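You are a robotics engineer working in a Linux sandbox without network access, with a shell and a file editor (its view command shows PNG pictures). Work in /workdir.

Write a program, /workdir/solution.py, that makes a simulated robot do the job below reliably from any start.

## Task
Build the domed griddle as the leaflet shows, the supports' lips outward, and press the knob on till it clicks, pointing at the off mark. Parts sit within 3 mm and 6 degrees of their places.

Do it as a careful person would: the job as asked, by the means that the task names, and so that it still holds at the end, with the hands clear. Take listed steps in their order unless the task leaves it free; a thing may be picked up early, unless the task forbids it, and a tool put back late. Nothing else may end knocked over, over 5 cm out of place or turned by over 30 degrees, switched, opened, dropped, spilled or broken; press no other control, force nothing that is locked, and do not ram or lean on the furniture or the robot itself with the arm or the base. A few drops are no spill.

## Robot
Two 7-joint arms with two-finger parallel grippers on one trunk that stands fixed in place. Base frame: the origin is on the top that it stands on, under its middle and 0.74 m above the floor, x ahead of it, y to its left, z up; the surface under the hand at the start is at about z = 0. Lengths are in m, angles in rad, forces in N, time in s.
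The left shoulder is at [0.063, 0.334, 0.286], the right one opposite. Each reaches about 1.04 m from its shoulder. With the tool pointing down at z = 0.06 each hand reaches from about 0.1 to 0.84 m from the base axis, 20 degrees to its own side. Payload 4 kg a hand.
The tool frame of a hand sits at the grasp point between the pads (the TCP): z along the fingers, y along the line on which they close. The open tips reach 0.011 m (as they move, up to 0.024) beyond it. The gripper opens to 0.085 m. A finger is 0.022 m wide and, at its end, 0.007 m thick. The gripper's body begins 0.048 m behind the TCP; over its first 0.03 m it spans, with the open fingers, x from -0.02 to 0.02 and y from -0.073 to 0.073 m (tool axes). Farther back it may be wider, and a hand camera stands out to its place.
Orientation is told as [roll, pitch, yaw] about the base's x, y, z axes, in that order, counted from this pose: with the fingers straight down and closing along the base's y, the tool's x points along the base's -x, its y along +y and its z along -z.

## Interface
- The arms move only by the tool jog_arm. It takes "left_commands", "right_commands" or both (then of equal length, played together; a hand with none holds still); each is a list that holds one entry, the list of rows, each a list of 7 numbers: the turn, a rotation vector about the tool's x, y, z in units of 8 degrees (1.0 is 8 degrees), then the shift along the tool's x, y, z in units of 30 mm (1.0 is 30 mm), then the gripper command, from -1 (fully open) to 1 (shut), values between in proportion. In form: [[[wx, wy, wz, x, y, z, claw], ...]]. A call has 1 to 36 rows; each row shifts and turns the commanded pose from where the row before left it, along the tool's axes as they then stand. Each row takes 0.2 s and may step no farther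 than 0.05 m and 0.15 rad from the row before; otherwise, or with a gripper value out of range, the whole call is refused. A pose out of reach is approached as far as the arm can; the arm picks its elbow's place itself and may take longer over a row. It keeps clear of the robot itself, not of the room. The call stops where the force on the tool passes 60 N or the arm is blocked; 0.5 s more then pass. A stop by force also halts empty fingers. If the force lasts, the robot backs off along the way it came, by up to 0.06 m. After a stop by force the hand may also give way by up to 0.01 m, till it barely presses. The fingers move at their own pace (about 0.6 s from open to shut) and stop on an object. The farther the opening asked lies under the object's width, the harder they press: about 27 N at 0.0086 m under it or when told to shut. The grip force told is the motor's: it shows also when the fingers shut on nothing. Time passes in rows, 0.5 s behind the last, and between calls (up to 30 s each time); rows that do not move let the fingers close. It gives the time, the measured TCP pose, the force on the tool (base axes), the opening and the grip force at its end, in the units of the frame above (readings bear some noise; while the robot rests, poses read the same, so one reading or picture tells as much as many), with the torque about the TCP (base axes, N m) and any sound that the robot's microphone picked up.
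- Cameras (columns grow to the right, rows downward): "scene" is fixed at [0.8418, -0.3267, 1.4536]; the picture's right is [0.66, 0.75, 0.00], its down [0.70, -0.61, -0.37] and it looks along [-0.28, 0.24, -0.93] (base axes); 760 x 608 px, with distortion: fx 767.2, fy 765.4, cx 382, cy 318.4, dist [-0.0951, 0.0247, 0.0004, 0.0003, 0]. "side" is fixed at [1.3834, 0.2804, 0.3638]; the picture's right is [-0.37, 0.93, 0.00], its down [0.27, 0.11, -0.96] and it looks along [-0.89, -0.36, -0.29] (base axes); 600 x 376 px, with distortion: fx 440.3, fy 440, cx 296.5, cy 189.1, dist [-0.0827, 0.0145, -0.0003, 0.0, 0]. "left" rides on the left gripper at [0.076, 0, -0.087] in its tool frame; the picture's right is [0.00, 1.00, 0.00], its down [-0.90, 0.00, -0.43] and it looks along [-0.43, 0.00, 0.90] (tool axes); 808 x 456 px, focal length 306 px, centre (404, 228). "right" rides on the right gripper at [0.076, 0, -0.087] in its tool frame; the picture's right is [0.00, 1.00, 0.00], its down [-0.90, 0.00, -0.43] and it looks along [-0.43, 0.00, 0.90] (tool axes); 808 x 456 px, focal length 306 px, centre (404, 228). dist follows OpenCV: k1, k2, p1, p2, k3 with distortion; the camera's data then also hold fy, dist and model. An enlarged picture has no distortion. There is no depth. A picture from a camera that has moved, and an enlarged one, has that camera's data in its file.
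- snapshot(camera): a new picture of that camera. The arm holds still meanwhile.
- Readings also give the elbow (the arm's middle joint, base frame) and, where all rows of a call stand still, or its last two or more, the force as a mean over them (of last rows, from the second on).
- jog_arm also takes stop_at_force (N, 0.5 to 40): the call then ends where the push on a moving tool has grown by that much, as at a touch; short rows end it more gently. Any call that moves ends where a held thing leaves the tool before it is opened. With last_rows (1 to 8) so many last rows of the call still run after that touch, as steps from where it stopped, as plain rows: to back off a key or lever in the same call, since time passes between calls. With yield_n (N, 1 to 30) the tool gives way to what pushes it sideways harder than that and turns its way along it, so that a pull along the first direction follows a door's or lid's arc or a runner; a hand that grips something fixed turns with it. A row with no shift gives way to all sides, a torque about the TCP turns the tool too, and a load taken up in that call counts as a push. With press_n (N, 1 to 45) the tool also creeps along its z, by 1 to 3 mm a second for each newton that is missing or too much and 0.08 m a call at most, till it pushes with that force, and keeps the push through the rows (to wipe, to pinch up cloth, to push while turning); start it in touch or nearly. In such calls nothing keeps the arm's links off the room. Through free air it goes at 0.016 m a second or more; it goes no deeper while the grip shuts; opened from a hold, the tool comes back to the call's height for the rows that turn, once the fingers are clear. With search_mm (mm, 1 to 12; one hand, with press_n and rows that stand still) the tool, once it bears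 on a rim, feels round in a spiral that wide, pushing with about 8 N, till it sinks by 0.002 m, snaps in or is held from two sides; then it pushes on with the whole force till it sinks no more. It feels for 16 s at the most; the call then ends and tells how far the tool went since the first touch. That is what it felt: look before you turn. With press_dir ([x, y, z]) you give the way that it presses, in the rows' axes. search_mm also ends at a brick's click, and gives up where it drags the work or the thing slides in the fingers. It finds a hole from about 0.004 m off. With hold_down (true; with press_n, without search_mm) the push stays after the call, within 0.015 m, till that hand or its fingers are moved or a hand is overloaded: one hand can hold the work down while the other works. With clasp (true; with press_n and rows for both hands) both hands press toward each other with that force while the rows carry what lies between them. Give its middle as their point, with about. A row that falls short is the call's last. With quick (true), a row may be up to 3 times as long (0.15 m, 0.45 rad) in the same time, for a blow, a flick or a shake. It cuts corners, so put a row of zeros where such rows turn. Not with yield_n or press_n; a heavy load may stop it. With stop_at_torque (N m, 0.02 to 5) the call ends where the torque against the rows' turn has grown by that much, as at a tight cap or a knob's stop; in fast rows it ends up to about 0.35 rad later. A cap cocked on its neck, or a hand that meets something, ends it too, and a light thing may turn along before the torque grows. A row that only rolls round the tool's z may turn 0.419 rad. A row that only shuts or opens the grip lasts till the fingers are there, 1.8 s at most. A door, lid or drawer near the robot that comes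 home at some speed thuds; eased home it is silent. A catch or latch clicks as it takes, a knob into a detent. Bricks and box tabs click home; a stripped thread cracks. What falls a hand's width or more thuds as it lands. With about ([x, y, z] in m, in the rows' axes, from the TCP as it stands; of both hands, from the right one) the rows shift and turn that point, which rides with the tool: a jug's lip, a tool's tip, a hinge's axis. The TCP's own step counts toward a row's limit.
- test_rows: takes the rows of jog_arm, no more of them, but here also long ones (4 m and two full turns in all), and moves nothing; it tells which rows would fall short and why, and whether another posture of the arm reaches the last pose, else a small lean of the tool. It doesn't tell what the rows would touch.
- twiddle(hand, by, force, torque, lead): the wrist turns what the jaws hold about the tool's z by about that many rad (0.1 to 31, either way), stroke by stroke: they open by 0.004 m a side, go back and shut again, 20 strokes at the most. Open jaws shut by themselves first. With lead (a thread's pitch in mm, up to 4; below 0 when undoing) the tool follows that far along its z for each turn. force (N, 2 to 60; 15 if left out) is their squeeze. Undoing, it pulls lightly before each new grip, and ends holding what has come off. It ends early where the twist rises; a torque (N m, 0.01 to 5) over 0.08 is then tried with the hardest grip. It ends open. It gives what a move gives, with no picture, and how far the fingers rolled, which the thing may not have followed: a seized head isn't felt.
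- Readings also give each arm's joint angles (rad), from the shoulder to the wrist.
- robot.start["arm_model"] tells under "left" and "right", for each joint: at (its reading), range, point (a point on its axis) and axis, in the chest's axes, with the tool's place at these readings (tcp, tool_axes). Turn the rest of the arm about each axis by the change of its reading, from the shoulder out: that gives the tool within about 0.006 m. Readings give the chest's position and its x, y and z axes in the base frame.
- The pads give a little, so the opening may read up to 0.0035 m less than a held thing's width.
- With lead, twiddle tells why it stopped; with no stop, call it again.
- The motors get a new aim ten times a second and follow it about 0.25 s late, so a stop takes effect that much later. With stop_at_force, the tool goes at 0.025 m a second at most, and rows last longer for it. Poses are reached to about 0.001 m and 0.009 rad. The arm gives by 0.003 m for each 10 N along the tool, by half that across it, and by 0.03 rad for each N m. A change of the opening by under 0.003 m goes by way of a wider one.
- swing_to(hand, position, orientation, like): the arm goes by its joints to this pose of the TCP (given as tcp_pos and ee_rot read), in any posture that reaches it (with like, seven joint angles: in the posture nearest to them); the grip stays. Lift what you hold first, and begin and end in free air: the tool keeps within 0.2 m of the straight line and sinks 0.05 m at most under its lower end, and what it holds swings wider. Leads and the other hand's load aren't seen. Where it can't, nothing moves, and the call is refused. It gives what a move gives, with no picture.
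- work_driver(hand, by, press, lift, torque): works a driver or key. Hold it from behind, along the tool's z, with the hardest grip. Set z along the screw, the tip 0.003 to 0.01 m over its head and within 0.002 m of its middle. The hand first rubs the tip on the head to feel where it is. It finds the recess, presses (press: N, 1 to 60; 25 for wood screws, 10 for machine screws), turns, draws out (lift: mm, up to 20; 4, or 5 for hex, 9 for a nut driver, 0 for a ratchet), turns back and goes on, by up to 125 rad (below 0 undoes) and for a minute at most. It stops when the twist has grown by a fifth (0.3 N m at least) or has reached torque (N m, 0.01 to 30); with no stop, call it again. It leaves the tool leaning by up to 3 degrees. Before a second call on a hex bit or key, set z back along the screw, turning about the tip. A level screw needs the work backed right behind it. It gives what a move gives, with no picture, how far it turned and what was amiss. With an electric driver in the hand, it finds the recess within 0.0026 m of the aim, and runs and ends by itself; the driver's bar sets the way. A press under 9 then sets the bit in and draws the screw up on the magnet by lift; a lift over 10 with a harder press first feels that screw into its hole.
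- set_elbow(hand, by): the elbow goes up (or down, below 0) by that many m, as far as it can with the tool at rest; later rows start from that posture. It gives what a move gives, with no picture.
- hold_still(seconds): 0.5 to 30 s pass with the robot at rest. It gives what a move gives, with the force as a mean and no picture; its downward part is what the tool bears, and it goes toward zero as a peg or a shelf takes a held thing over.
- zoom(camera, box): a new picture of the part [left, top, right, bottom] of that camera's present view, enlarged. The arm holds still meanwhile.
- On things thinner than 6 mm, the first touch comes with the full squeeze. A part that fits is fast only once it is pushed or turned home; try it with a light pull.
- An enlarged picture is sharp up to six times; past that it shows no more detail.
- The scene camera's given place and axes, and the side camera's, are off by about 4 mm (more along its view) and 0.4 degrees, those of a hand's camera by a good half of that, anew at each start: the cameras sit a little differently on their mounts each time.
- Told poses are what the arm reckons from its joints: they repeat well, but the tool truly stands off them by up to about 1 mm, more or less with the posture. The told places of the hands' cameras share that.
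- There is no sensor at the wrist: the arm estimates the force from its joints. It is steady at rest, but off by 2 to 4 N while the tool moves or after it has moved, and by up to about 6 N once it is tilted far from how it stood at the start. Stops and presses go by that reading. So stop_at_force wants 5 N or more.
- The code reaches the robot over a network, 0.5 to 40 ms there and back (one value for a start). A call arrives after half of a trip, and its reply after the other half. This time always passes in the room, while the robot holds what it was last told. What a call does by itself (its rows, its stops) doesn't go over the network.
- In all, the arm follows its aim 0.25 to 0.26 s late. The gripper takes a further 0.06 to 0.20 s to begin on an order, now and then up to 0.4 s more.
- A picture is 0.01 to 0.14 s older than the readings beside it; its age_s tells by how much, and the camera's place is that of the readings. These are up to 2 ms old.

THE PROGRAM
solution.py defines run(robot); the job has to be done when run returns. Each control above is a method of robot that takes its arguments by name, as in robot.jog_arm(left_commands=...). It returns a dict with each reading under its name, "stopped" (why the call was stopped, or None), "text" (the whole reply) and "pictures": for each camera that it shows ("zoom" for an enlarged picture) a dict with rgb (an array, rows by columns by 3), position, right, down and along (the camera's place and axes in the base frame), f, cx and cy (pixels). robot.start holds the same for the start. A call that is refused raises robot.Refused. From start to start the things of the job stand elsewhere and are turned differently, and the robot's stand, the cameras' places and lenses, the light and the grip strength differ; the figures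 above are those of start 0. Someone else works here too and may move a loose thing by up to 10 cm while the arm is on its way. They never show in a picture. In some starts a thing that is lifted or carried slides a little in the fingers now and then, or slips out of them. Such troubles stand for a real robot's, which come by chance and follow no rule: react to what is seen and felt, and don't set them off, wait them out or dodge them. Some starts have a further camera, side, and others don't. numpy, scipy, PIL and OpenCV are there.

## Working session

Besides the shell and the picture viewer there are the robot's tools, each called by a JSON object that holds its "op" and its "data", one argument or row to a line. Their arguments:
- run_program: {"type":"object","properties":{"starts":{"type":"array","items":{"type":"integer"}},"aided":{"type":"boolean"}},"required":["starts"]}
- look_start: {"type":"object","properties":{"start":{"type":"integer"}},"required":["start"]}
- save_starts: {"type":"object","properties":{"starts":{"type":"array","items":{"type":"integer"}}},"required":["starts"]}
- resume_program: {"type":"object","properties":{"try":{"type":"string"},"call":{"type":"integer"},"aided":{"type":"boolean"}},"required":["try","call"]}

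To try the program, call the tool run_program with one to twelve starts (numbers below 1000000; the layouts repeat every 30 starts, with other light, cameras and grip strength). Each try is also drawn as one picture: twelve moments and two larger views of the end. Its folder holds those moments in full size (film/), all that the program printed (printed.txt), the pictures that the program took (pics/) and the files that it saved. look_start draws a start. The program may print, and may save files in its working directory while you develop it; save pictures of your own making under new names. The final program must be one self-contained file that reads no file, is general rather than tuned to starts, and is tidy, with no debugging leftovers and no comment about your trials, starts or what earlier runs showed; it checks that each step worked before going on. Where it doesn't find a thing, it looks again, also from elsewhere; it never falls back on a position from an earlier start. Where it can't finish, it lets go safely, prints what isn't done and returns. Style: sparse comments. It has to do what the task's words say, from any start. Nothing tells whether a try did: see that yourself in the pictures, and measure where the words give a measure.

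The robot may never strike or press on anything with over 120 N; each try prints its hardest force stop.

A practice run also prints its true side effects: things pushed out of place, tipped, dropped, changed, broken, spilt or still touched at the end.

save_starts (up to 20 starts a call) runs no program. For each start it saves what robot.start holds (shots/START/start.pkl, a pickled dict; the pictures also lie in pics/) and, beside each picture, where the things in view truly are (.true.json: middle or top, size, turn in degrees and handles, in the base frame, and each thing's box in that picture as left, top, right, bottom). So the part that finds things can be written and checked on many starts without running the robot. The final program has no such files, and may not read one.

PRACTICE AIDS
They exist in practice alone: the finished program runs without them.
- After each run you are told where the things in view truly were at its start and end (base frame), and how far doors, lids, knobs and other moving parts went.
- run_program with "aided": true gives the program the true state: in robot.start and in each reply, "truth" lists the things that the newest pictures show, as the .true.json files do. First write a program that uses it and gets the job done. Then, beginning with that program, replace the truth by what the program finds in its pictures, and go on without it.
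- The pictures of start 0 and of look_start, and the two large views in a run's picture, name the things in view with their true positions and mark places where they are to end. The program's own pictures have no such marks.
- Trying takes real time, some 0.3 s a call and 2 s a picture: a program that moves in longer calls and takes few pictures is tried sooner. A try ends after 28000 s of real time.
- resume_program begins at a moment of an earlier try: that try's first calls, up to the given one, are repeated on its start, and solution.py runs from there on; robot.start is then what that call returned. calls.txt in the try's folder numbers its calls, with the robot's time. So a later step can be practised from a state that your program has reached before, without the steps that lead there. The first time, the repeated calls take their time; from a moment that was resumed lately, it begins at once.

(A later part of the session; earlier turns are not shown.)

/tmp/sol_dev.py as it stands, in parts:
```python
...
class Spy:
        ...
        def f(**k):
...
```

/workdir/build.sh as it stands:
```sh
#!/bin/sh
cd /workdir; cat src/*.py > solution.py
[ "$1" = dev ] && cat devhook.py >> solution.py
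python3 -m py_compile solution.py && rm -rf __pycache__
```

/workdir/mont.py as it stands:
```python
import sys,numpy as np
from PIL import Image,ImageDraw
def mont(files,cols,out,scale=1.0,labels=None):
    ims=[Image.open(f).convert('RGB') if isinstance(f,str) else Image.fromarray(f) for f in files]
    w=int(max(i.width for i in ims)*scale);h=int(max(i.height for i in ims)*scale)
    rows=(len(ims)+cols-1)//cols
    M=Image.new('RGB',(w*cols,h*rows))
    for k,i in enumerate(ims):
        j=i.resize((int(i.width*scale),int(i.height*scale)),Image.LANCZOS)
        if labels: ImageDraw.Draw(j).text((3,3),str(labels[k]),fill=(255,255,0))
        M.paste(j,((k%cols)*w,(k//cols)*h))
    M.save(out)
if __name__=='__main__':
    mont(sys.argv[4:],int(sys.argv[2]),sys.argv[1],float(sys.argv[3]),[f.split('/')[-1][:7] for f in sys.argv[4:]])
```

View /tmp/ends.png

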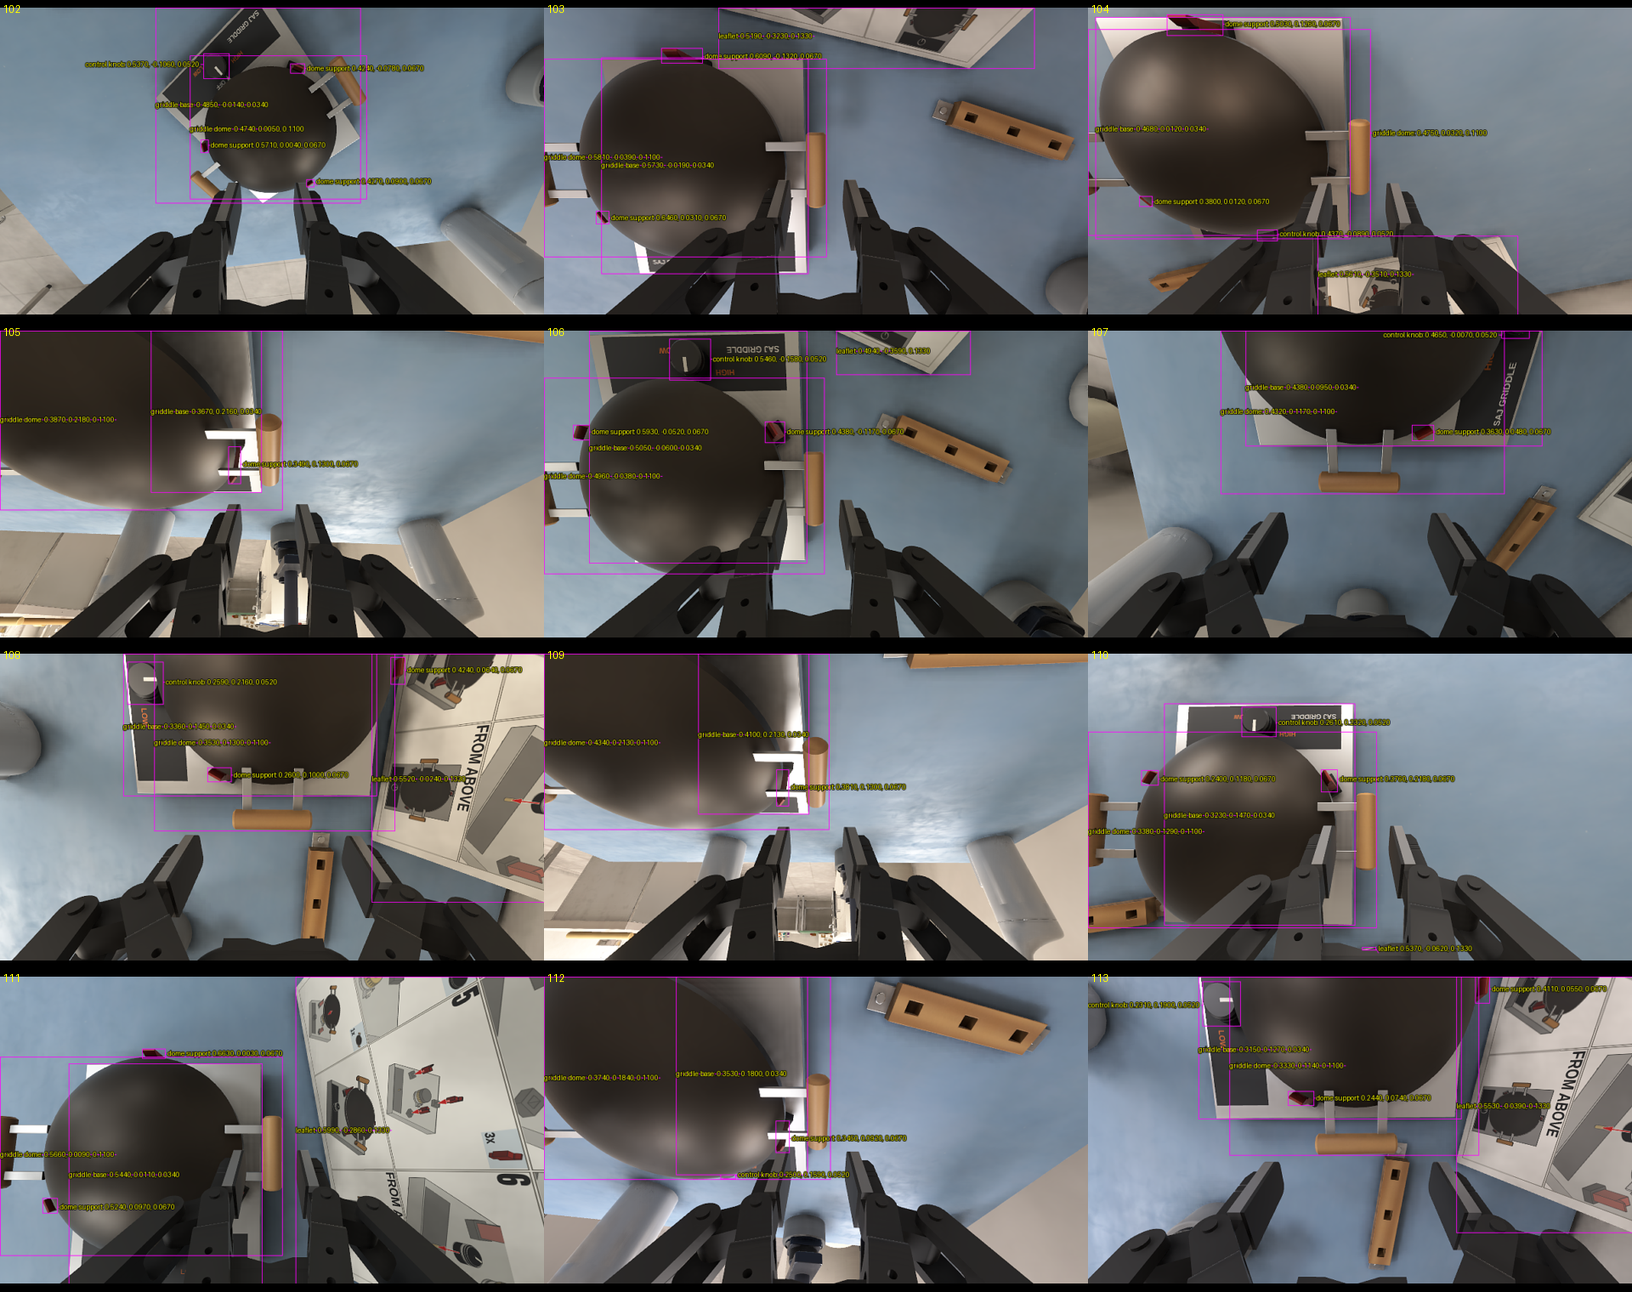

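```bash
cd /workdir && ./build.sh dev && cat lg.sh && grep -n "^FORCE\|^DOME_SLIP" solution.py
```

```text
#!/bin/sh
# lg.sh run from to : log lines between call numbers
awk -v a=$2 -v b=$3 '{n=substr($0,2,3)+0} n>=a && n<=b' runs/$1/log.txt | grep -v "examine.*False.*edg0.[012]" | sed -e 's/  */ /g; s/\[ /[/g; s/ \]/]/g; s/^\[\([0-9]*\) [0-9.]*\]/\1/; s/ up\[-\?0\. -\?0\. 1\.\]//; s/ [0-9.]*s$//; s/ q\[.*//' | cut -c1-${4:-170}
2231:FORCE = 0.0
2232:DOME_SLIP = False
```

{"op": "run_program", "data": {
  "starts": [102,103,106,109,110,111,113],
  "aided": true
}}

```text
start 102: the program ran to its end; ended at 480 s after 291 calls; force stops 0; side effects: none; picture: runs/025_start102/film.png
truly, at the start (base frame, m): griddle base middle [0.485, -0.014, 0.034], turned 29.0 degrees; burner body middle [0.232, 0.039, 0.016], turned -30.0 degrees; flame ring middle [0.147, -0.061, 0.011], turned -117.0 degrees; burner cap middle [0.248, -0.314, 0.009], turned 104.0 degrees; dome support middle [0.328, -0.242, 0.026], turned -128.0 degrees; dome support middle [0.22, -0.185, 0.031], turned 0.0 degrees; dome support middle [0.108, -0.249, 0.026], turned -105.0 degrees; griddle dome middle [0.862, -0.022, 0.028], turned 178.0 degrees; control knob middle [0.265, -0.085, 0.011], turned -68.0 degrees; leaflet middle [0.575, -0.35, 0.133], turned -176.0 degrees
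truly, at the end (base frame, m): griddle base middle [0.485, -0.014, 0.034], turned 29.0 degrees; burner body middle [0.481, 0.009, 0.04], turned 28.0 degrees; flame ring middle [0.475, 0.005, 0.059], turned -118.0 degrees; burner cap middle [0.474, 0.005, 0.072], turned 119.0 degrees; dome support middle [0.424, -0.078, 0.067], turned -121.0 degrees; dome support middle [0.572, 0.004, 0.067], turned -1.0 degrees; dome support middle [0.427, 0.09, 0.067], turned 119.0 degrees; griddle dome middle [0.473, 0.007, 0.11], turned -151.0 degrees; control knob middle [0.537, -0.106, 0.052], turned 30.0 degrees; leaflet middle [0.575, -0.35, 0.133], turned -176.0 degrees
Trouble: the support slipped out of the fingers
Trouble: the support slipped out of the fingers
The griddle is built.
calls 291 clock 479.7

start 103: the program ran to its end; ended at 395 s after 252 calls; force stops 0; side effects: none; picture: runs/025_start103/film.png
truly, at the start (base frame, m): griddle base middle [0.573, -0.019, 0.034], turned -162.0 degrees; burner body middle [0.303, 0.015, 0.016], turned 100.0 degrees; flame ring middle [0.117, 0.119, 0.011], turned 54.0 degrees; burner cap middle [-0.003, -0.16, 0.009], turned -158.0 degrees; dome support middle [0.295, -0.115, 0.026], turned -103.0 degrees; dome support middle [0.264, -0.057, 0.026], turned 30.0 degrees; dome support middle [0.211, -0.304, 0.026], turned 174.0 degrees; griddle dome middle [0.883, -0.09, 0.028], turned 93.0 degrees; control knob middle [0.149, -0.064, 0.011], turned 95.0 degrees; leaflet middle [0.519, -0.323, 0.133], turned -175.0 degrees
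truly, at the end (base frame, m): griddle base middle [0.573, -0.019, 0.034], turned -162.0 degrees; burner body middle [0.574, -0.043, 0.04], turned -163.0 degrees; flame ring middle [0.58, -0.04, 0.059], turned 10.0 degrees; burner cap middle [0.58, -0.04, 0.072], turned -78.0 degrees; dome support middle [0.61, -0.133, 0.067], turned -72.0 degrees; dome support middle [0.646, 0.031, 0.067], turned 48.0 degrees; dome support middle [0.486, -0.019, 0.067], turned 168.0 degrees; griddle dome middle [0.58, -0.041, 0.11], turned 17.0 degrees; control knob middle [0.541, 0.082, 0.052], turned -162.0 degrees; leaflet middle [0.519, -0.323, 0.133], turned -175.0 degrees
Trouble: the dome has moved
The griddle is built.
calls 252 clock 394.6

start 106: the program ran to its end; ended at 496 s after 295 calls; force stops 0; side effects: none; picture: runs/025_start106/film.png
truly, at the start (base frame, m): griddle base middle [0.505, -0.06, 0.034], turned 23.0 degrees; burner body middle [0.167, 0.02, 0.016], turned 90.0 degrees; flame ring middle [0.015, -0.131, 0.011], turned -14.0 degrees; burner cap middle [0.28, 0.065, 0.009], turned -115.0 degrees; dome support middle [0.307, -0.136, 0.026], turned 1.0 degrees; dome support middle [0.288, -0.077, 0.026], turned -34.0 degrees; dome support middle [0.231, -0.268, 0.026], turned 138.0 degrees; griddle dome middle [0.814, -0.062, 0.028], turned 93.0 degrees; control knob middle [0.208, -0.061, 0.011], turned 161.0 degrees; leaflet middle [0.494, -0.359, 0.133], turned 180.0 degrees
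truly, at the end (base frame, m): griddle base middle [0.505, -0.06, 0.034], turned 23.0 degrees; burner body middle [0.503, -0.037, 0.04], turned 23.0 degrees; flame ring middle [0.496, -0.04, 0.059], turned 25.0 degrees; burner cap middle [0.496, -0.04, 0.072], turned -134.0 degrees; dome support middle [0.593, -0.052, 0.067], turned -7.0 degrees; dome support middle [0.438, -0.117, 0.067], turned -127.0 degrees; dome support middle [0.459, 0.05, 0.067], turned 113.0 degrees; griddle dome middle [0.496, -0.038, 0.11], turned 22.0 degrees; control knob middle [0.546, -0.158, 0.052], turned 24.0 degrees; leaflet middle [0.494, -0.359, 0.133], turned 180.0 degrees
Trouble: the body slipped out of the fingers
Trouble: the ring slipped out of the fingers
Trouble: the cap slipped out of the fingers
Trouble: the support slipped out of the fingers
Trouble: the support isn't where it was
The griddle is built.
calls 295 clock 495.9

start 109: the program ran to its end; ended at 316 s after 201 calls; force stops 0; side effects: none; picture: runs/025_start109/film.png
truly, at the start (base frame, m): griddle base middle [0.41, 0.213, 0.034], turned -92.0 degrees; burner body middle [0.16, 0.092, 0.016], turned 3.0 degrees; flame ring middle [0.293, -0.176, 0.011], turned -50.0 degrees; burner cap middle [0.327, 0.0, 0.009], turned 135.0 degrees; dome support middle [0.42, -0.042, 0.026], turned 117.0 degrees; dome support middle [0.411, -0.08, 0.011], turned -164.0 degrees; dome support middle [0.374, -0.198, 0.026], turned -134.0 degrees; griddle dome middle [0.385, 0.493, 0.028], turned -159.0 degrees; control knob middle [0.375, -0.138, 0.011], turned -82.0 degrees; leaflet middle [0.664, 0.2, 0.133], turned -90.0 degrees
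truly, at the end (base frame, m): griddle base middle [0.41, 0.213, 0.034], turned -92.0 degrees; burner body middle [0.433, 0.205, 0.04], turned -93.0 degrees; flame ring middle [0.434, 0.211, 0.059], turned -8.0 degrees; burner cap middle [0.434, 0.211, 0.072], turned 165.0 degrees; dome support middle [0.388, 0.298, 0.067], turned 118.0 degrees; dome support middle [0.382, 0.13, 0.067], turned -122.0 degrees; dome support middle [0.53, 0.208, 0.067], turned -2.0 degrees; griddle dome middle [0.434, 0.212, 0.11], turned -92.0 degrees; control knob middle [0.305, 0.217, 0.052], turned -91.0 degrees; leaflet middle [0.664, 0.2, 0.133], turned -90.0 degrees
The griddle is built.
calls 201 clock 315.5

start 110: the program ran to its end; ended at 323 s after 205 calls; force stops 0; side effects: none; picture: runs/025_start110/film.png
truly, at the start (base frame, m): griddle base middle [0.323, 0.147, 0.034], turned -144.0 degrees; burner body middle [0.025, 0.114, 0.016], turned -156.0 degrees; flame ring middle [0.084, -0.118, 0.011], turned -10.0 degrees; burner cap middle [0.264, -0.256, 0.009], turned 131.0 degrees; dome support middle [0.325, -0.088, 0.026], turned 112.0 degrees; dome support middle [0.278, -0.128, 0.026], turned 141.0 degrees; dome support middle [0.196, -0.207, 0.026], turned -15.0 degrees; griddle dome middle [0.414, 0.43, 0.028], turned 131.0 degrees; control knob middle [0.106, 0.051, 0.011], turned 167.0 degrees; leaflet middle [0.537, -0.062, 0.133], turned -135.0 degrees
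truly, at the end (base frame, m): griddle base middle [0.323, 0.147, 0.034], turned -144.0 degrees; burner body middle [0.331, 0.125, 0.04], turned -143.0 degrees; flame ring middle [0.337, 0.129, 0.059], turned 26.0 degrees; burner cap middle [0.337, 0.129, 0.072], turned 168.0 degrees; dome support middle [0.24, 0.119, 0.067], turned -174.0 degrees; dome support middle [0.376, 0.217, 0.067], turned 66.0 degrees; dome support middle [0.394, 0.05, 0.067], turned -54.0 degrees; griddle dome middle [0.336, 0.128, 0.11], turned -144.0 degrees; control knob middle [0.261, 0.232, 0.052], turned -142.0 degrees; leaflet middle [0.537, -0.062, 0.133], turned -135.0 degrees
The griddle is built.
calls 205 clock 322.4

start 111: the program ran to its end; ended at 380 s after 230 calls; force stops 0; side effects: none; picture: runs/025_start111/film.png
truly, at the start (base frame, m): griddle base middle [0.544, 0.011, 0.034], turned -94.0 degrees; burner body middle [0.317, 0.071, 0.016], turned -138.0 degrees; flame ring middle [0.2, 0.047, 0.011], turned 53.0 degrees; burner cap middle [0.056, -0.104, 0.009], turned 135.0 degrees; dome support middle [0.261, -0.289, 0.026], turned 25.0 degrees; dome support middle [0.22, -0.185, 0.031], turned 0.0 degrees; dome support middle [0.187, -0.293, 0.026], turned -48.0 degrees; griddle dome middle [0.863, 0.029, 0.028], turned 64.0 degrees; control knob middle [0.223, -0.068, 0.011], turned 25.0 degrees; leaflet middle [0.599, -0.286, 0.133], turned -176.0 degrees
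truly, at the end (base frame, m): griddle base middle [0.544, 0.011, 0.034], turned -94.0 degrees; burner body middle [0.566, 0.002, 0.04], turned -94.0 degrees; flame ring middle [0.566, 0.01, 0.059], turned -40.0 degrees; burner cap middle [0.566, 0.01, 0.072], turned 147.0 degrees; dome support middle [0.512, -0.07, 0.067], turned -124.0 degrees; dome support middle [0.524, 0.097, 0.067], turned 116.0 degrees; dome support middle [0.663, 0.003, 0.067], turned -5.0 degrees; griddle dome middle [0.566, 0.01, 0.11], turned 86.0 degrees; control knob middle [0.438, 0.019, 0.052], turned -94.0 degrees; leaflet middle [0.599, -0.286, 0.133], turned -176.0 degrees
The griddle is built.
calls 230 clock 380.4

start 113: the program ran to its end; ended at 344 s after 210 calls; force stops 0; side effects: none; picture: runs/025_start113/film.png
truly, at the start (base frame, m): griddle base middle [0.315, 0.127, 0.034], turned -127.0 degrees; burner body middle [0.022, 0.119, 0.016], turned -146.0 degrees; flame ring middle [0.071, -0.221, 0.011], turned -132.0 degrees; burner cap middle [0.047, -0.096, 0.009], turned -47.0 degrees; dome support middle [0.305, -0.188, 0.026], turned -163.0 degrees; dome support middle [0.119, -0.151, 0.026], turned 109.0 degrees; dome support middle [0.168, -0.117, 0.026], turned 175.0 degrees; griddle dome middle [0.526, 0.41, 0.028], turned 80.0 degrees; control knob middle [0.077, 0.046, 0.011], turned 45.0 degrees; leaflet middle [0.553, -0.039, 0.133], turned -136.0 degrees
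truly, at the end (base frame, m): griddle base middle [0.315, 0.127, 0.034], turned -127.0 degrees; burner body middle [0.328, 0.108, 0.04], turned -127.0 degrees; flame ring middle [0.333, 0.113, 0.059], turned 163.0 degrees; burner cap middle [0.333, 0.112, 0.072], turned -54.0 degrees; dome support middle [0.411, 0.055, 0.067], turned -37.0 degrees; dome support middle [0.345, 0.209, 0.067], turned 83.0 degrees; dome support middle [0.244, 0.075, 0.067], turned -157.0 degrees; griddle dome middle [0.333, 0.113, 0.11], turned 53.0 degrees; control knob middle [0.23, 0.19, 0.052], turned -127.0 degrees; leaflet middle [0.553, -0.039, 0.133], turned -136.0 degrees
The griddle is built.
calls 210 clock 343.9
```

```bash
cd /workdir && ./build.sh && ls runs/024_start111/pics | head -20; for n in 103 110 109; do echo == $n; awk '{printf "%s:%s ", $1, substr($4,1,2)}' runs/024_start$n/calls.txt | fold -w 200; echo; done; sed -n 20,24p runs/024_start103/calls.txt
```

```text
000_left.json
000_left.png
000_right.json
000_right.png
000_scene.json
000_scene.png
000_side.json
000_side.png
003_left.json
003_left.png
006_left.json
006_left.png
009_left.json
009_left.png
014_right.json
014_right.png
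017_right.json
017_right.png
021_right.json
021_right.png
== 103
1:sw 2:sn 3:sw 4:sn 5:sw 6:sn 7:sw 8:sw 9:sw 10:sn 11:sw 12:sn 13:sw 14:sw 15:sn 16:sw 17:sn 18:zo 19:jo 20:sw 21:zo 22:jo 23:jo 24:jo 25:jo 26:sw 27:sn 28:jo 29:sn 30:zo 31:jo 32:jo 33:jo 34:jo 35:jo
 36:zo 37:sw 38:sn 39:zo 40:jo 41:sw 42:zo 43:jo 44:jo 45:jo 46:jo 47:jo 48:sw 49:sw 50:sn 51:zo 52:sw 53:zo 54:sn 55:sw 56:sw 57:sn 58:zo 59:jo 60:sw 61:sw 62:zo 63:jo 64:jo 65:jo 66:jo 67:sw 68:sn 6
9:jo 70:sn 71:zo 72:jo 73:jo 74:jo 75:jo 76:jo 77:zo 78:sw 79:sw 80:sw 81:sn 82:zo 83:jo 84:sw 85:zo 86:jo 87:jo 88:jo 89:jo 90:sw 91:sw 92:sw 93:sn 94:jo 95:sn 96:zo 97:jo 98:jo 99:jo 100:jo 101:jo 1
02:jo 103:zo 104:sw 105:sn 106:zo 107:jo 108:sw 109:zo 110:jo 111:jo 112:jo 113:jo 114:sw 115:sw 116:sn 117:jo 118:sn 119:zo 120:jo 121:jo 122:jo 123:jo 124:zo 125:sw 126:sn 127:zo 128:jo 129:sw 130:z
o 131:jo 132:jo 133:jo 134:jo 135:sw 136:sw 137:sn 138:jo 139:sn 140:zo 141:jo 142:jo 143:jo 144:jo 145:zo 146:sw 147:sn 148:zo 149:jo 150:sw 151:zo 152:jo 153:jo 154:jo 155:jo 156:sw 157:sw 158:sn 15
9:jo 160:sn 161:zo 162:jo 163:jo 164:jo 165:jo 166:jo 167:zo 168:sw 169:sn 170:zo 171:jo 172:sw 173:zo 174:jo 175:jo 176:jo 177:jo 178:sw 179:sn 180:jo 181:sn 182:zo 183:jo 184:jo 185:jo 186:jo 187:jo
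 188:zo 189:sw 190:sn 191:zo 192:zo 193:zo 194:zo 195:zo 196:sw 197:sn 198:jo 199:sw 200:sw 201:sn 202:jo 203:jo 204:jo 205:te 206:jo 207:te 208:jo 209:jo 210:jo 211:sw 212:sw 213:sn 214:zo 215:zo 216
:zo 217:zo 218:zo 219:sw 220:sn 221:jo 222:sw 223:sw 224:sn 225:sn 226:jo 227:jo 228:jo 229:te 230:jo 231:sn 232:sn 233:te 234:jo 235:sn 236:sn 237:te 238:jo 239:te 240:jo 241:jo 242:jo 243:sn 244:sn 
== 110
1:sw 2:sn 3:sw 4:sn 5:sw 6:sn 7:sw 8:sw 9:sn 10:sw 11:sw 12:sn 13:sw 14:sn 15:sw 16:sn 17:zo 18:jo 19:sw 20:zo 21:jo 22:jo 23:jo 24:jo 25:jo 26:sw 27:sn 28:zo 29:sw 30:sw 31:sw 32:zo 33:sn 34:sw 35:sn
 36:zo 37:jo 38:sw 39:zo 40:jo 41:jo 42:jo 43:jo 44:sw 45:sn 46:jo 47:sn 48:zo 49:jo 50:jo 51:jo 52:jo 53:jo 54:jo 55:zo 56:sw 57:sw 58:sw 59:sn 60:zo 61:jo 62:sw 63:zo 64:jo 65:jo 66:jo 67:jo 68:sw 6
9:sn 70:jo 71:sn 72:zo 73:jo 74:jo 75:jo 76:jo 77:jo 78:jo 79:zo 80:sw 81:sw 82:sn 83:zo 84:jo 85:sw 86:zo 87:jo 88:jo 89:jo 90:jo 91:sw 92:sw 93:sn 94:jo 95:sn 96:zo 97:jo 98:jo 99:jo 100:jo 101:zo 1
02:sw 103:sn 104:zo 105:jo 106:sw 107:zo 108:jo 109:jo 110:jo 111:jo 112:sw 113:sw 114:sn 115:jo 116:sn 117:zo 118:jo 119:jo 120:jo 121:jo 122:jo 123:jo 124:zo 125:sw 126:sn 127:zo 128:jo 129:sw 130:z
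o 131:jo 132:jo 133:jo 134:jo 135:sw 136:sw 137:sn 138:jo 139:sn 140:zo 141:jo 142:jo 143:jo 144:jo 145:jo 146:jo 147:zo 148:sw 149:sn 150:zo 151:jo 152:sw 153:zo 154:jo 155:jo 156:jo 157:jo 158:sw 15
9:sw 160:sw 161:sn 162:jo 163:sn 164:zo 165:jo 166:jo 167:jo 168:jo 169:jo 170:zo 171:sw 172:sw 173:sn 174:zo 175:jo 176:sw 177:zo 178:jo 179:jo 180:jo 181:jo 182:sw 183:sw 184:sn 185:jo 186:sn 187:zo
 188:jo 189:jo 190:jo 191:jo 192:jo 193:jo 194:zo 195:sw 196:sn 197:zo 198:zo 199:zo 200:zo 201:zo 202:sw 203:sn 204:jo 205:sw 206:sw 207:sn 208:sn 209:jo 210:jo 211:jo 212:te 213:jo 214:sn 215:sn 216
:te 217:jo 218:sn 219:sn 220:te 221:jo 222:te 223:jo 224:jo 225:jo 226:sn 227:sn 
== 109
1:sw 2:sn 3:sw 4:sn 5:sw 6:sn 7:sw 8:sw 9:sn 10:sw 11:sn 12:sw 13:sn 14:sw 15:sn 16:zo 17:jo 18:sw 19:zo 20:jo 21:jo 22:jo 23:sw 24:sw 25:sn 26:zo 27:sw 28:zo 29:jo 30:sw 31:sw 32:zo 33:jo 34:jo 35:jo
 36:jo 37:sw 38:sw 39:sn 40:jo 41:sn 42:zo 43:jo 44:jo 45:jo 46:jo 47:jo 48:jo 49:zo 50:sw 51:sw 52:sw 53:sn 54:zo 55:jo 56:sw 57:zo 58:jo 59:jo 60:jo 61:jo 62:sw 63:sn 64:jo 65:sn 66:zo 67:jo 68:jo 6
9:jo 70:jo 71:jo 72:zo 73:sw 74:sn 75:zo 76:jo 77:sw 78:zo 79:jo 80:jo 81:jo 82:jo 83:sw 84:sn 85:jo 86:sn 87:zo 88:jo 89:jo 90:jo 91:jo 92:zo 93:sw 94:sn 95:zo 96:jo 97:sw 98:zo 99:jo 100:jo 101:jo 1
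02:jo 103:sw 104:sw 105:sw 106:sw 107:sn 108:jo 109:sn 110:zo 111:jo 112:jo 113:jo 114:jo 115:jo 116:jo 117:zo 118:sw 119:sn 120:zo 121:jo 122:sw 123:zo 124:jo 125:sw 126:zo 127:jo 128:jo 129:jo 130:j
o 131:sw 132:sw 133:sw 134:sn 135:jo 136:sn 137:zo 138:jo 139:jo 140:jo 141:jo 142:jo 143:jo 144:jo 145:zo 146:sw 147:sw 148:sw 149:sn 150:zo 151:jo 152:sw 153:zo 154:jo 155:jo 156:jo 157:jo 158:sw 15
9:sw 160:sn 161:jo 162:sn 163:zo 164:jo 165:jo 166:jo 167:jo 168:jo 169:jo 170:sn 171:zo 172:jo 173:jo 174:jo 175:jo 176:jo 177:jo 178:jo 179:zo 180:sw 181:sn 182:zo 183:jo 184:sw 185:zo 186:jo 187:jo
 188:jo 189:jo 190:sw 191:sn 192:jo 193:sn 194:zo 195:jo 196:jo 197:jo 198:jo 199:zo 200:sw 201:sn 202:zo 203:zo 204:zo 205:zo 206:zo 207:sw 208:sn 209:jo 210:sw 211:sw 212:sw 213:sn 214:sn 215:jo 216
:jo 217:jo 218:te 219:jo 220:sn 221:sn 222:te 223:jo 224:sn 225:sn 226:te 227:jo 228:te 229:jo 230:jo 231:jo 232:sn 233:sn 
20 51.1 s swing_to
21 51.1 s zoom
22 54.2 s jog_arm
23 58.0 s jog_arm
24 59.6 s jog_arm
```

```bash
cd /workdir && python3 - <<'E'
from mont import mont
import glob
def pick(n,calls): 
    fs=sorted(glob.glob(f'runs/024_start{n}/pics/*.png')); return [f for f in fs if int(f.split('/')[-1][:3]) in calls]
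fs=pick(103,[39,40,42,43,50,51,58,59])+pick(110,[17,18,20,21,27,28,36,37])+pick(109,[16,17,19,20,25,26,32,33])
print(fs)
E
ls runs/024_start103/pics | grep png | tr '\n' ' '
```

```text
['runs/024_start103/pics/040_right.png', 'runs/024_start103/pics/051_right.png', 'runs/024_start110/pics/017_right.png', 'runs/024_start110/pics/020_right.png', 'runs/024_start110/pics/027_zoom.png', 'runs/024_start110/pics/037_right.png', 'runs/024_start109/pics/016_right.png', 'runs/024_start109/pics/019_right.png']
000_left.png 000_right.png 000_scene.png 000_side.png 003_left.png 006_left.png 009_left.png 014_right.png 017_right.png 021_right.png 024_right.png 025_zoom.png 029_zoom.png 038_right.png 040_right.png 041_zoom.png 049_zoom.png 051_right.png 052_zoom.png 056_zoom.png 066_left.png 067_zoom.png 070_zoom.png 071_scene.png 075_right.png 076_zoom.png 081_zoom.png 088_right.png 090_right.png 091_zoom.png 098_zoom.png 103_left.png 104_zoom.png 107_zoom.png 117_left.png 119_left.png 120_zoom.png 128_zoom.png 130_left.png 131_zoom.png 135_zoom.png 143_left.png 145_left.png 146_zoom.png 152_zoom.png 154_left.png 155_zoom.png 159_zoom.png 166_left.png 169_left.png 170_zoom.png 175_zoom.png 177_left.png 178_zoom.png 182_zoom.png 189_left.png 191_left.png 192_zoom.png 199_zoom.png 201_left.png 202_zoom.png 205_zoom.png 212_left.png 214_left.png 215_zoom.png 222_zoom.png 224_left.png 225_zoom.png 226_zoom.png 227_zoom.png 228_zoom.png 229_zoom.png 231_left.png 236_right.png 249_left.png 250_zoom.png 251_zoom.png 252_zoom.png 253_zoom.png 254_zoom.png 256_left.png 260_left.png 261_right.png 268_left.png 269_right.png 272_left.png 273_right.png 281_left.png 282_right.png 
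```

```bash
cd /workdir && cat > byc.py <<'E'
import glob,sys
from mont import mont
def pics(run):
    fs=[f for f in sorted(glob.glob(f'runs/{run}/pics/*.png')) if not f.split('/')[-1].startswith('000')]
    cs=[int(l.split()[0]) for l in open(f'runs/{run}/calls.txt') if l.split()[3] in('snapshot','zoom')]
    assert len(fs)==len(cs),(len(fs),len(cs)); return dict(zip(cs,fs))
def show(items,cols=4,scale=0.5,out='/tmp/m.png'):
    fs,lab=[],[]
    for run,calls in items:
        P=pics(run)
        for c in calls:
            if c in P: fs.append(P[c]); lab.append(f'{run} c{c}')
    mont(fs,cols,out,scale,lab)
E
python3 -c "
from byc import *
show([('024_start103',[38,42,50,57]),('024_start110',[16,20,27,35]),('024_start109',[15,19,25,32])])"
```

```text
(no output)
```

View /tmp/m.png

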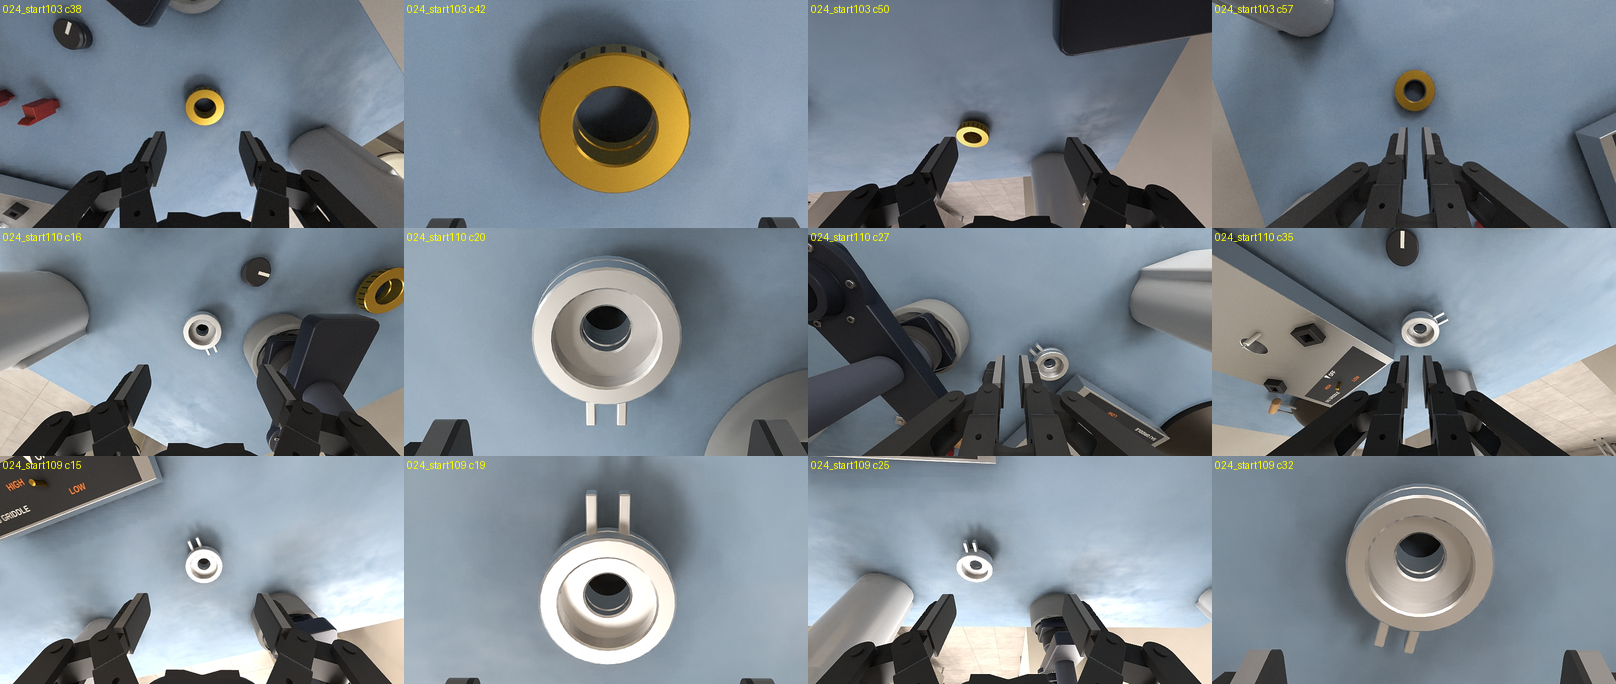

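```bash
cd /workdir && for n in 111 113 102; do echo == $n; awk '$1>95{printf "%s:%s ", $1, substr($4,1,2)}' runs/024_start$n/calls.txt | fold -w 200; echo; done
```

```text
== 111
96:jo 97:jo 98:sw 99:sw 100:sw 101:sw 102:sn 103:jo 104:sn 105:zo 106:jo 107:jo 108:jo 109:jo 110:zo 111:sw 112:sn 113:zo 114:jo 115:sw 116:sw 117:zo 118:jo 119:jo 120:jo 121:jo 122:sw 123:sw 124:sn 1
25:jo 126:sn 127:zo 128:jo 129:sw 130:sn 131:jo 132:sn 133:zo 134:jo 135:jo 136:jo 137:jo 138:zo 139:sw 140:sn 141:zo 142:sw 143:sw 144:sn 145:zo 146:sw 147:sw 148:sw 149:sn 150:zo 151:jo 152:sw 153:s
w 154:zo 155:jo 156:jo 157:jo 158:jo 159:sw 160:sw 161:sn 162:jo 163:sn 164:zo 165:jo 166:jo 167:jo 168:jo 169:zo 170:sw 171:sn 172:zo 173:sw 174:sw 175:zo 176:sn 177:sw 178:sw 179:sn 180:zo 181:jo 18
2:sw 183:zo 184:jo 185:jo 186:jo 187:jo 188:sw 189:sw 190:sw 191:jo 192:jo 193:jo 194:jo 195:sw 196:sw 197:sn 198:zo 199:jo 200:sw 201:zo 202:jo 203:jo 204:jo 205:jo 206:sw 207:sw 208:sn 209:jo 210:sn
 211:zo 212:jo 213:jo 214:jo 215:jo 216:jo 217:jo 218:zo 219:sw 220:sn 221:zo 222:jo 223:sw 224:zo 225:jo 226:jo 227:jo 228:jo 229:sw 230:sn 231:jo 232:sn 233:zo 234:jo 235:jo 236:jo 237:jo 238:jo 239
:zo 240:sw 241:sw 242:sn 243:zo 244:zo 245:zo 246:zo 247:zo 248:sw 249:sn 250:jo 251:sw 252:sw 253:sn 254:jo 255:jo 256:jo 257:te 258:jo 259:te 260:jo 261:jo 262:jo 263:sw 264:sn 265:zo 266:zo 267:zo 
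268:zo 269:zo 270:sw 271:sw 272:sn 273:zo 274:sw 275:sw 276:sn 277:jo 278:sw 279:sw 280:sn 281:sn 282:jo 283:jo 284:jo 285:te 286:jo 287:sn 288:sn 289:te 290:jo 291:sn 292:sn 293:te 294:jo 295:te 296:
jo 297:jo 298:jo 299:sn 300:sn 
== 113
96:zo 97:jo 98:jo 99:jo 100:jo 101:zo 102:sw 103:sn 104:zo 105:jo 106:sw 107:zo 108:jo 109:jo 110:jo 111:jo 112:sw 113:sw 114:sn 115:jo 116:sn 117:zo 118:jo 119:jo 120:jo 121:jo 122:zo 123:sw 124:sn 1
25:zo 126:jo 127:sw 128:zo 129:jo 130:jo 131:jo 132:jo 133:sw 134:sn 135:jo 136:sn 137:zo 138:jo 139:jo 140:jo 141:jo 142:zo 143:sw 144:sw 145:sn 146:zo 147:jo 148:sw 149:sw 150:zo 151:jo 152:jo 153:j
o 154:jo 155:sw 156:sw 157:sn 158:jo 159:sn 160:zo 161:jo 162:sw 163:sw 164:jo 165:jo 166:jo 167:jo 168:sw 169:sw 170:sn 171:zo 172:jo 173:sw 174:zo 175:jo 176:jo 177:jo 178:jo 179:sw 180:sw 181:sn 18
2:jo 183:sn 184:zo 185:jo 186:jo 187:jo 188:jo 189:zo 190:sw 191:sn 192:zo 193:zo 194:zo 195:zo 196:zo 197:sw 198:sn 199:zo 200:sw 201:sn 202:jo 203:sw 204:sw 205:sn 206:sn 207:jo 208:jo 209:jo 210:te
 211:jo 212:sn 213:sn 214:te 215:jo 216:sn 217:sn 218:te 219:jo 220:te 221:jo 222:jo 223:jo 224:sn 225:sn 
== 102
96:sw 97:sw 98:sw 99:sn 100:zo 101:jo 102:sw 103:zo 104:jo 105:jo 106:jo 107:jo 108:jo 109:sn 110:sw 111:sw 112:sw 113:sn 114:zo 115:jo 116:sw 117:sw 118:zo 119:jo 120:jo 121:jo 122:jo 123:sw 124:sw 1
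25:sn 126:jo 127:sn 128:zo 129:jo 130:jo 131:jo 132:jo 133:jo 134:zo 135:sw 136:sn 137:zo 138:jo 139:sw 140:zo 141:jo 142:jo 143:jo 144:jo 145:sw 146:sw 147:sn 148:jo 149:sn 150:zo 151:jo 152:jo 153:j
o 154:jo 155:jo 156:zo 157:sw 158:sw 159:sw 160:sn 161:zo 162:jo 163:sw 164:sw 165:zo 166:jo 167:jo 168:jo 169:jo 170:sw 171:jo 172:jo 173:jo 174:jo 175:sw 176:sn 177:zo 178:jo 179:sw 180:sw 181:zo 18
2:jo 183:jo 184:jo 185:jo 186:sw 187:sw 188:jo 189:jo 190:jo 191:jo 192:sw 193:sw 194:sn 195:zo 196:sw 197:zo 198:jo 199:sw 200:zo 201:jo 202:jo 203:jo 204:jo 205:sw 206:sw 207:sn 208:jo 209:sn 210:zo
 211:jo 212:sw 213:sn 214:jo 215:sn 216:zo 217:jo 218:jo 219:jo 220:jo 221:jo 222:jo 223:jo 224:sn 225:zo 226:jo 227:jo 228:jo 229:jo 230:jo 231:jo 232:jo 233:sn 234:zo 235:jo 236:jo 237:jo 238:jo 239
:jo 240:jo 241:jo 242:sn 243:zo 244:jo 245:jo 246:jo 247:jo 248:jo 249:jo 250:jo 251:sn 252:zo 253:jo 254:sw 255:jo 256:jo 257:jo 258:jo 259:sw 260:sn 261:zo 262:sw 263:sw 264:zo 265:jo 266:sw 267:sw 
268:zo 269:jo 270:jo 271:jo 272:jo 273:sw 274:sw 275:sw 276:sw 277:jo 278:jo 279:jo 280:jo 281:sw 282:sw 283:sw 284:sn 285:zo 286:jo 287:sw 288:zo 289:jo 290:jo 291:jo 292:jo 293:sw 294:sw 295:sn 296:
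jo 297:sn 298:zo 299:jo 300:jo 301:jo 302:jo 303:jo 304:jo 305:zo 306:sw 307:sn 308:zo 309:jo 310:sw 311:zo 312:jo 313:jo 314:jo 315:jo 316:sw 317:sw 318:sn 319:jo 320:sn 321:zo 322:jo 323:jo 324:jo 3
25:jo 326:jo 327:jo 328:zo 329:sw 330:sn 331:zo 332:zo 333:zo 334:zo 335:zo 336:sw 337:sn 338:jo 339:sw 340:sw 341:sn 342:jo 343:jo 344:jo 345:te 346:jo 347:te 348:jo 349:jo 350:jo 351:sw 352:sn 353:z
o 354:zo 355:zo 356:zo 357:zo 358:sw 359:sn 360:zo 361:sw 362:sn 363:jo 364:sw 365:sw 366:sn 367:sn 368:jo 369:jo 370:jo 371:te 372:jo 373:jo 374:jo 375:jo 376:jo 377:sw 378:sn 379:zo 380:zo 381:zo 38
2:zo 383:zo 384:sw 385:sn 386:zo 387:sw 388:sw 389:sn 390:zo 391:sw 392:sn 393:jo 394:sw 395:sw 396:sn 397:sn 398:jo 399:jo 400:jo 401:te 402:jo 403:sn 404:sn 405:te 406:jo 407:sn 408:sn 409:te 410:jo
 411:te 412:jo 413:jo 414:jo 415:sn 416:sn 417:sw 418:sw 419:sn 
```

```bash
cd /workdir && python3 -c "
from byc import *
show([('024_start111',[113,117,127,133,138,141,145,150,154,164,169,171,175,179,183,198])],4,0.5,'/tmp/m.png')
show([('024_start102',[194,195,197,200,210,216,225,234,243,252,260,261,264,285,298,305]),('024_start113',[150,160,171,184])],4,0.5,'/tmp/m2.png')"
```

```text
(no output)
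```

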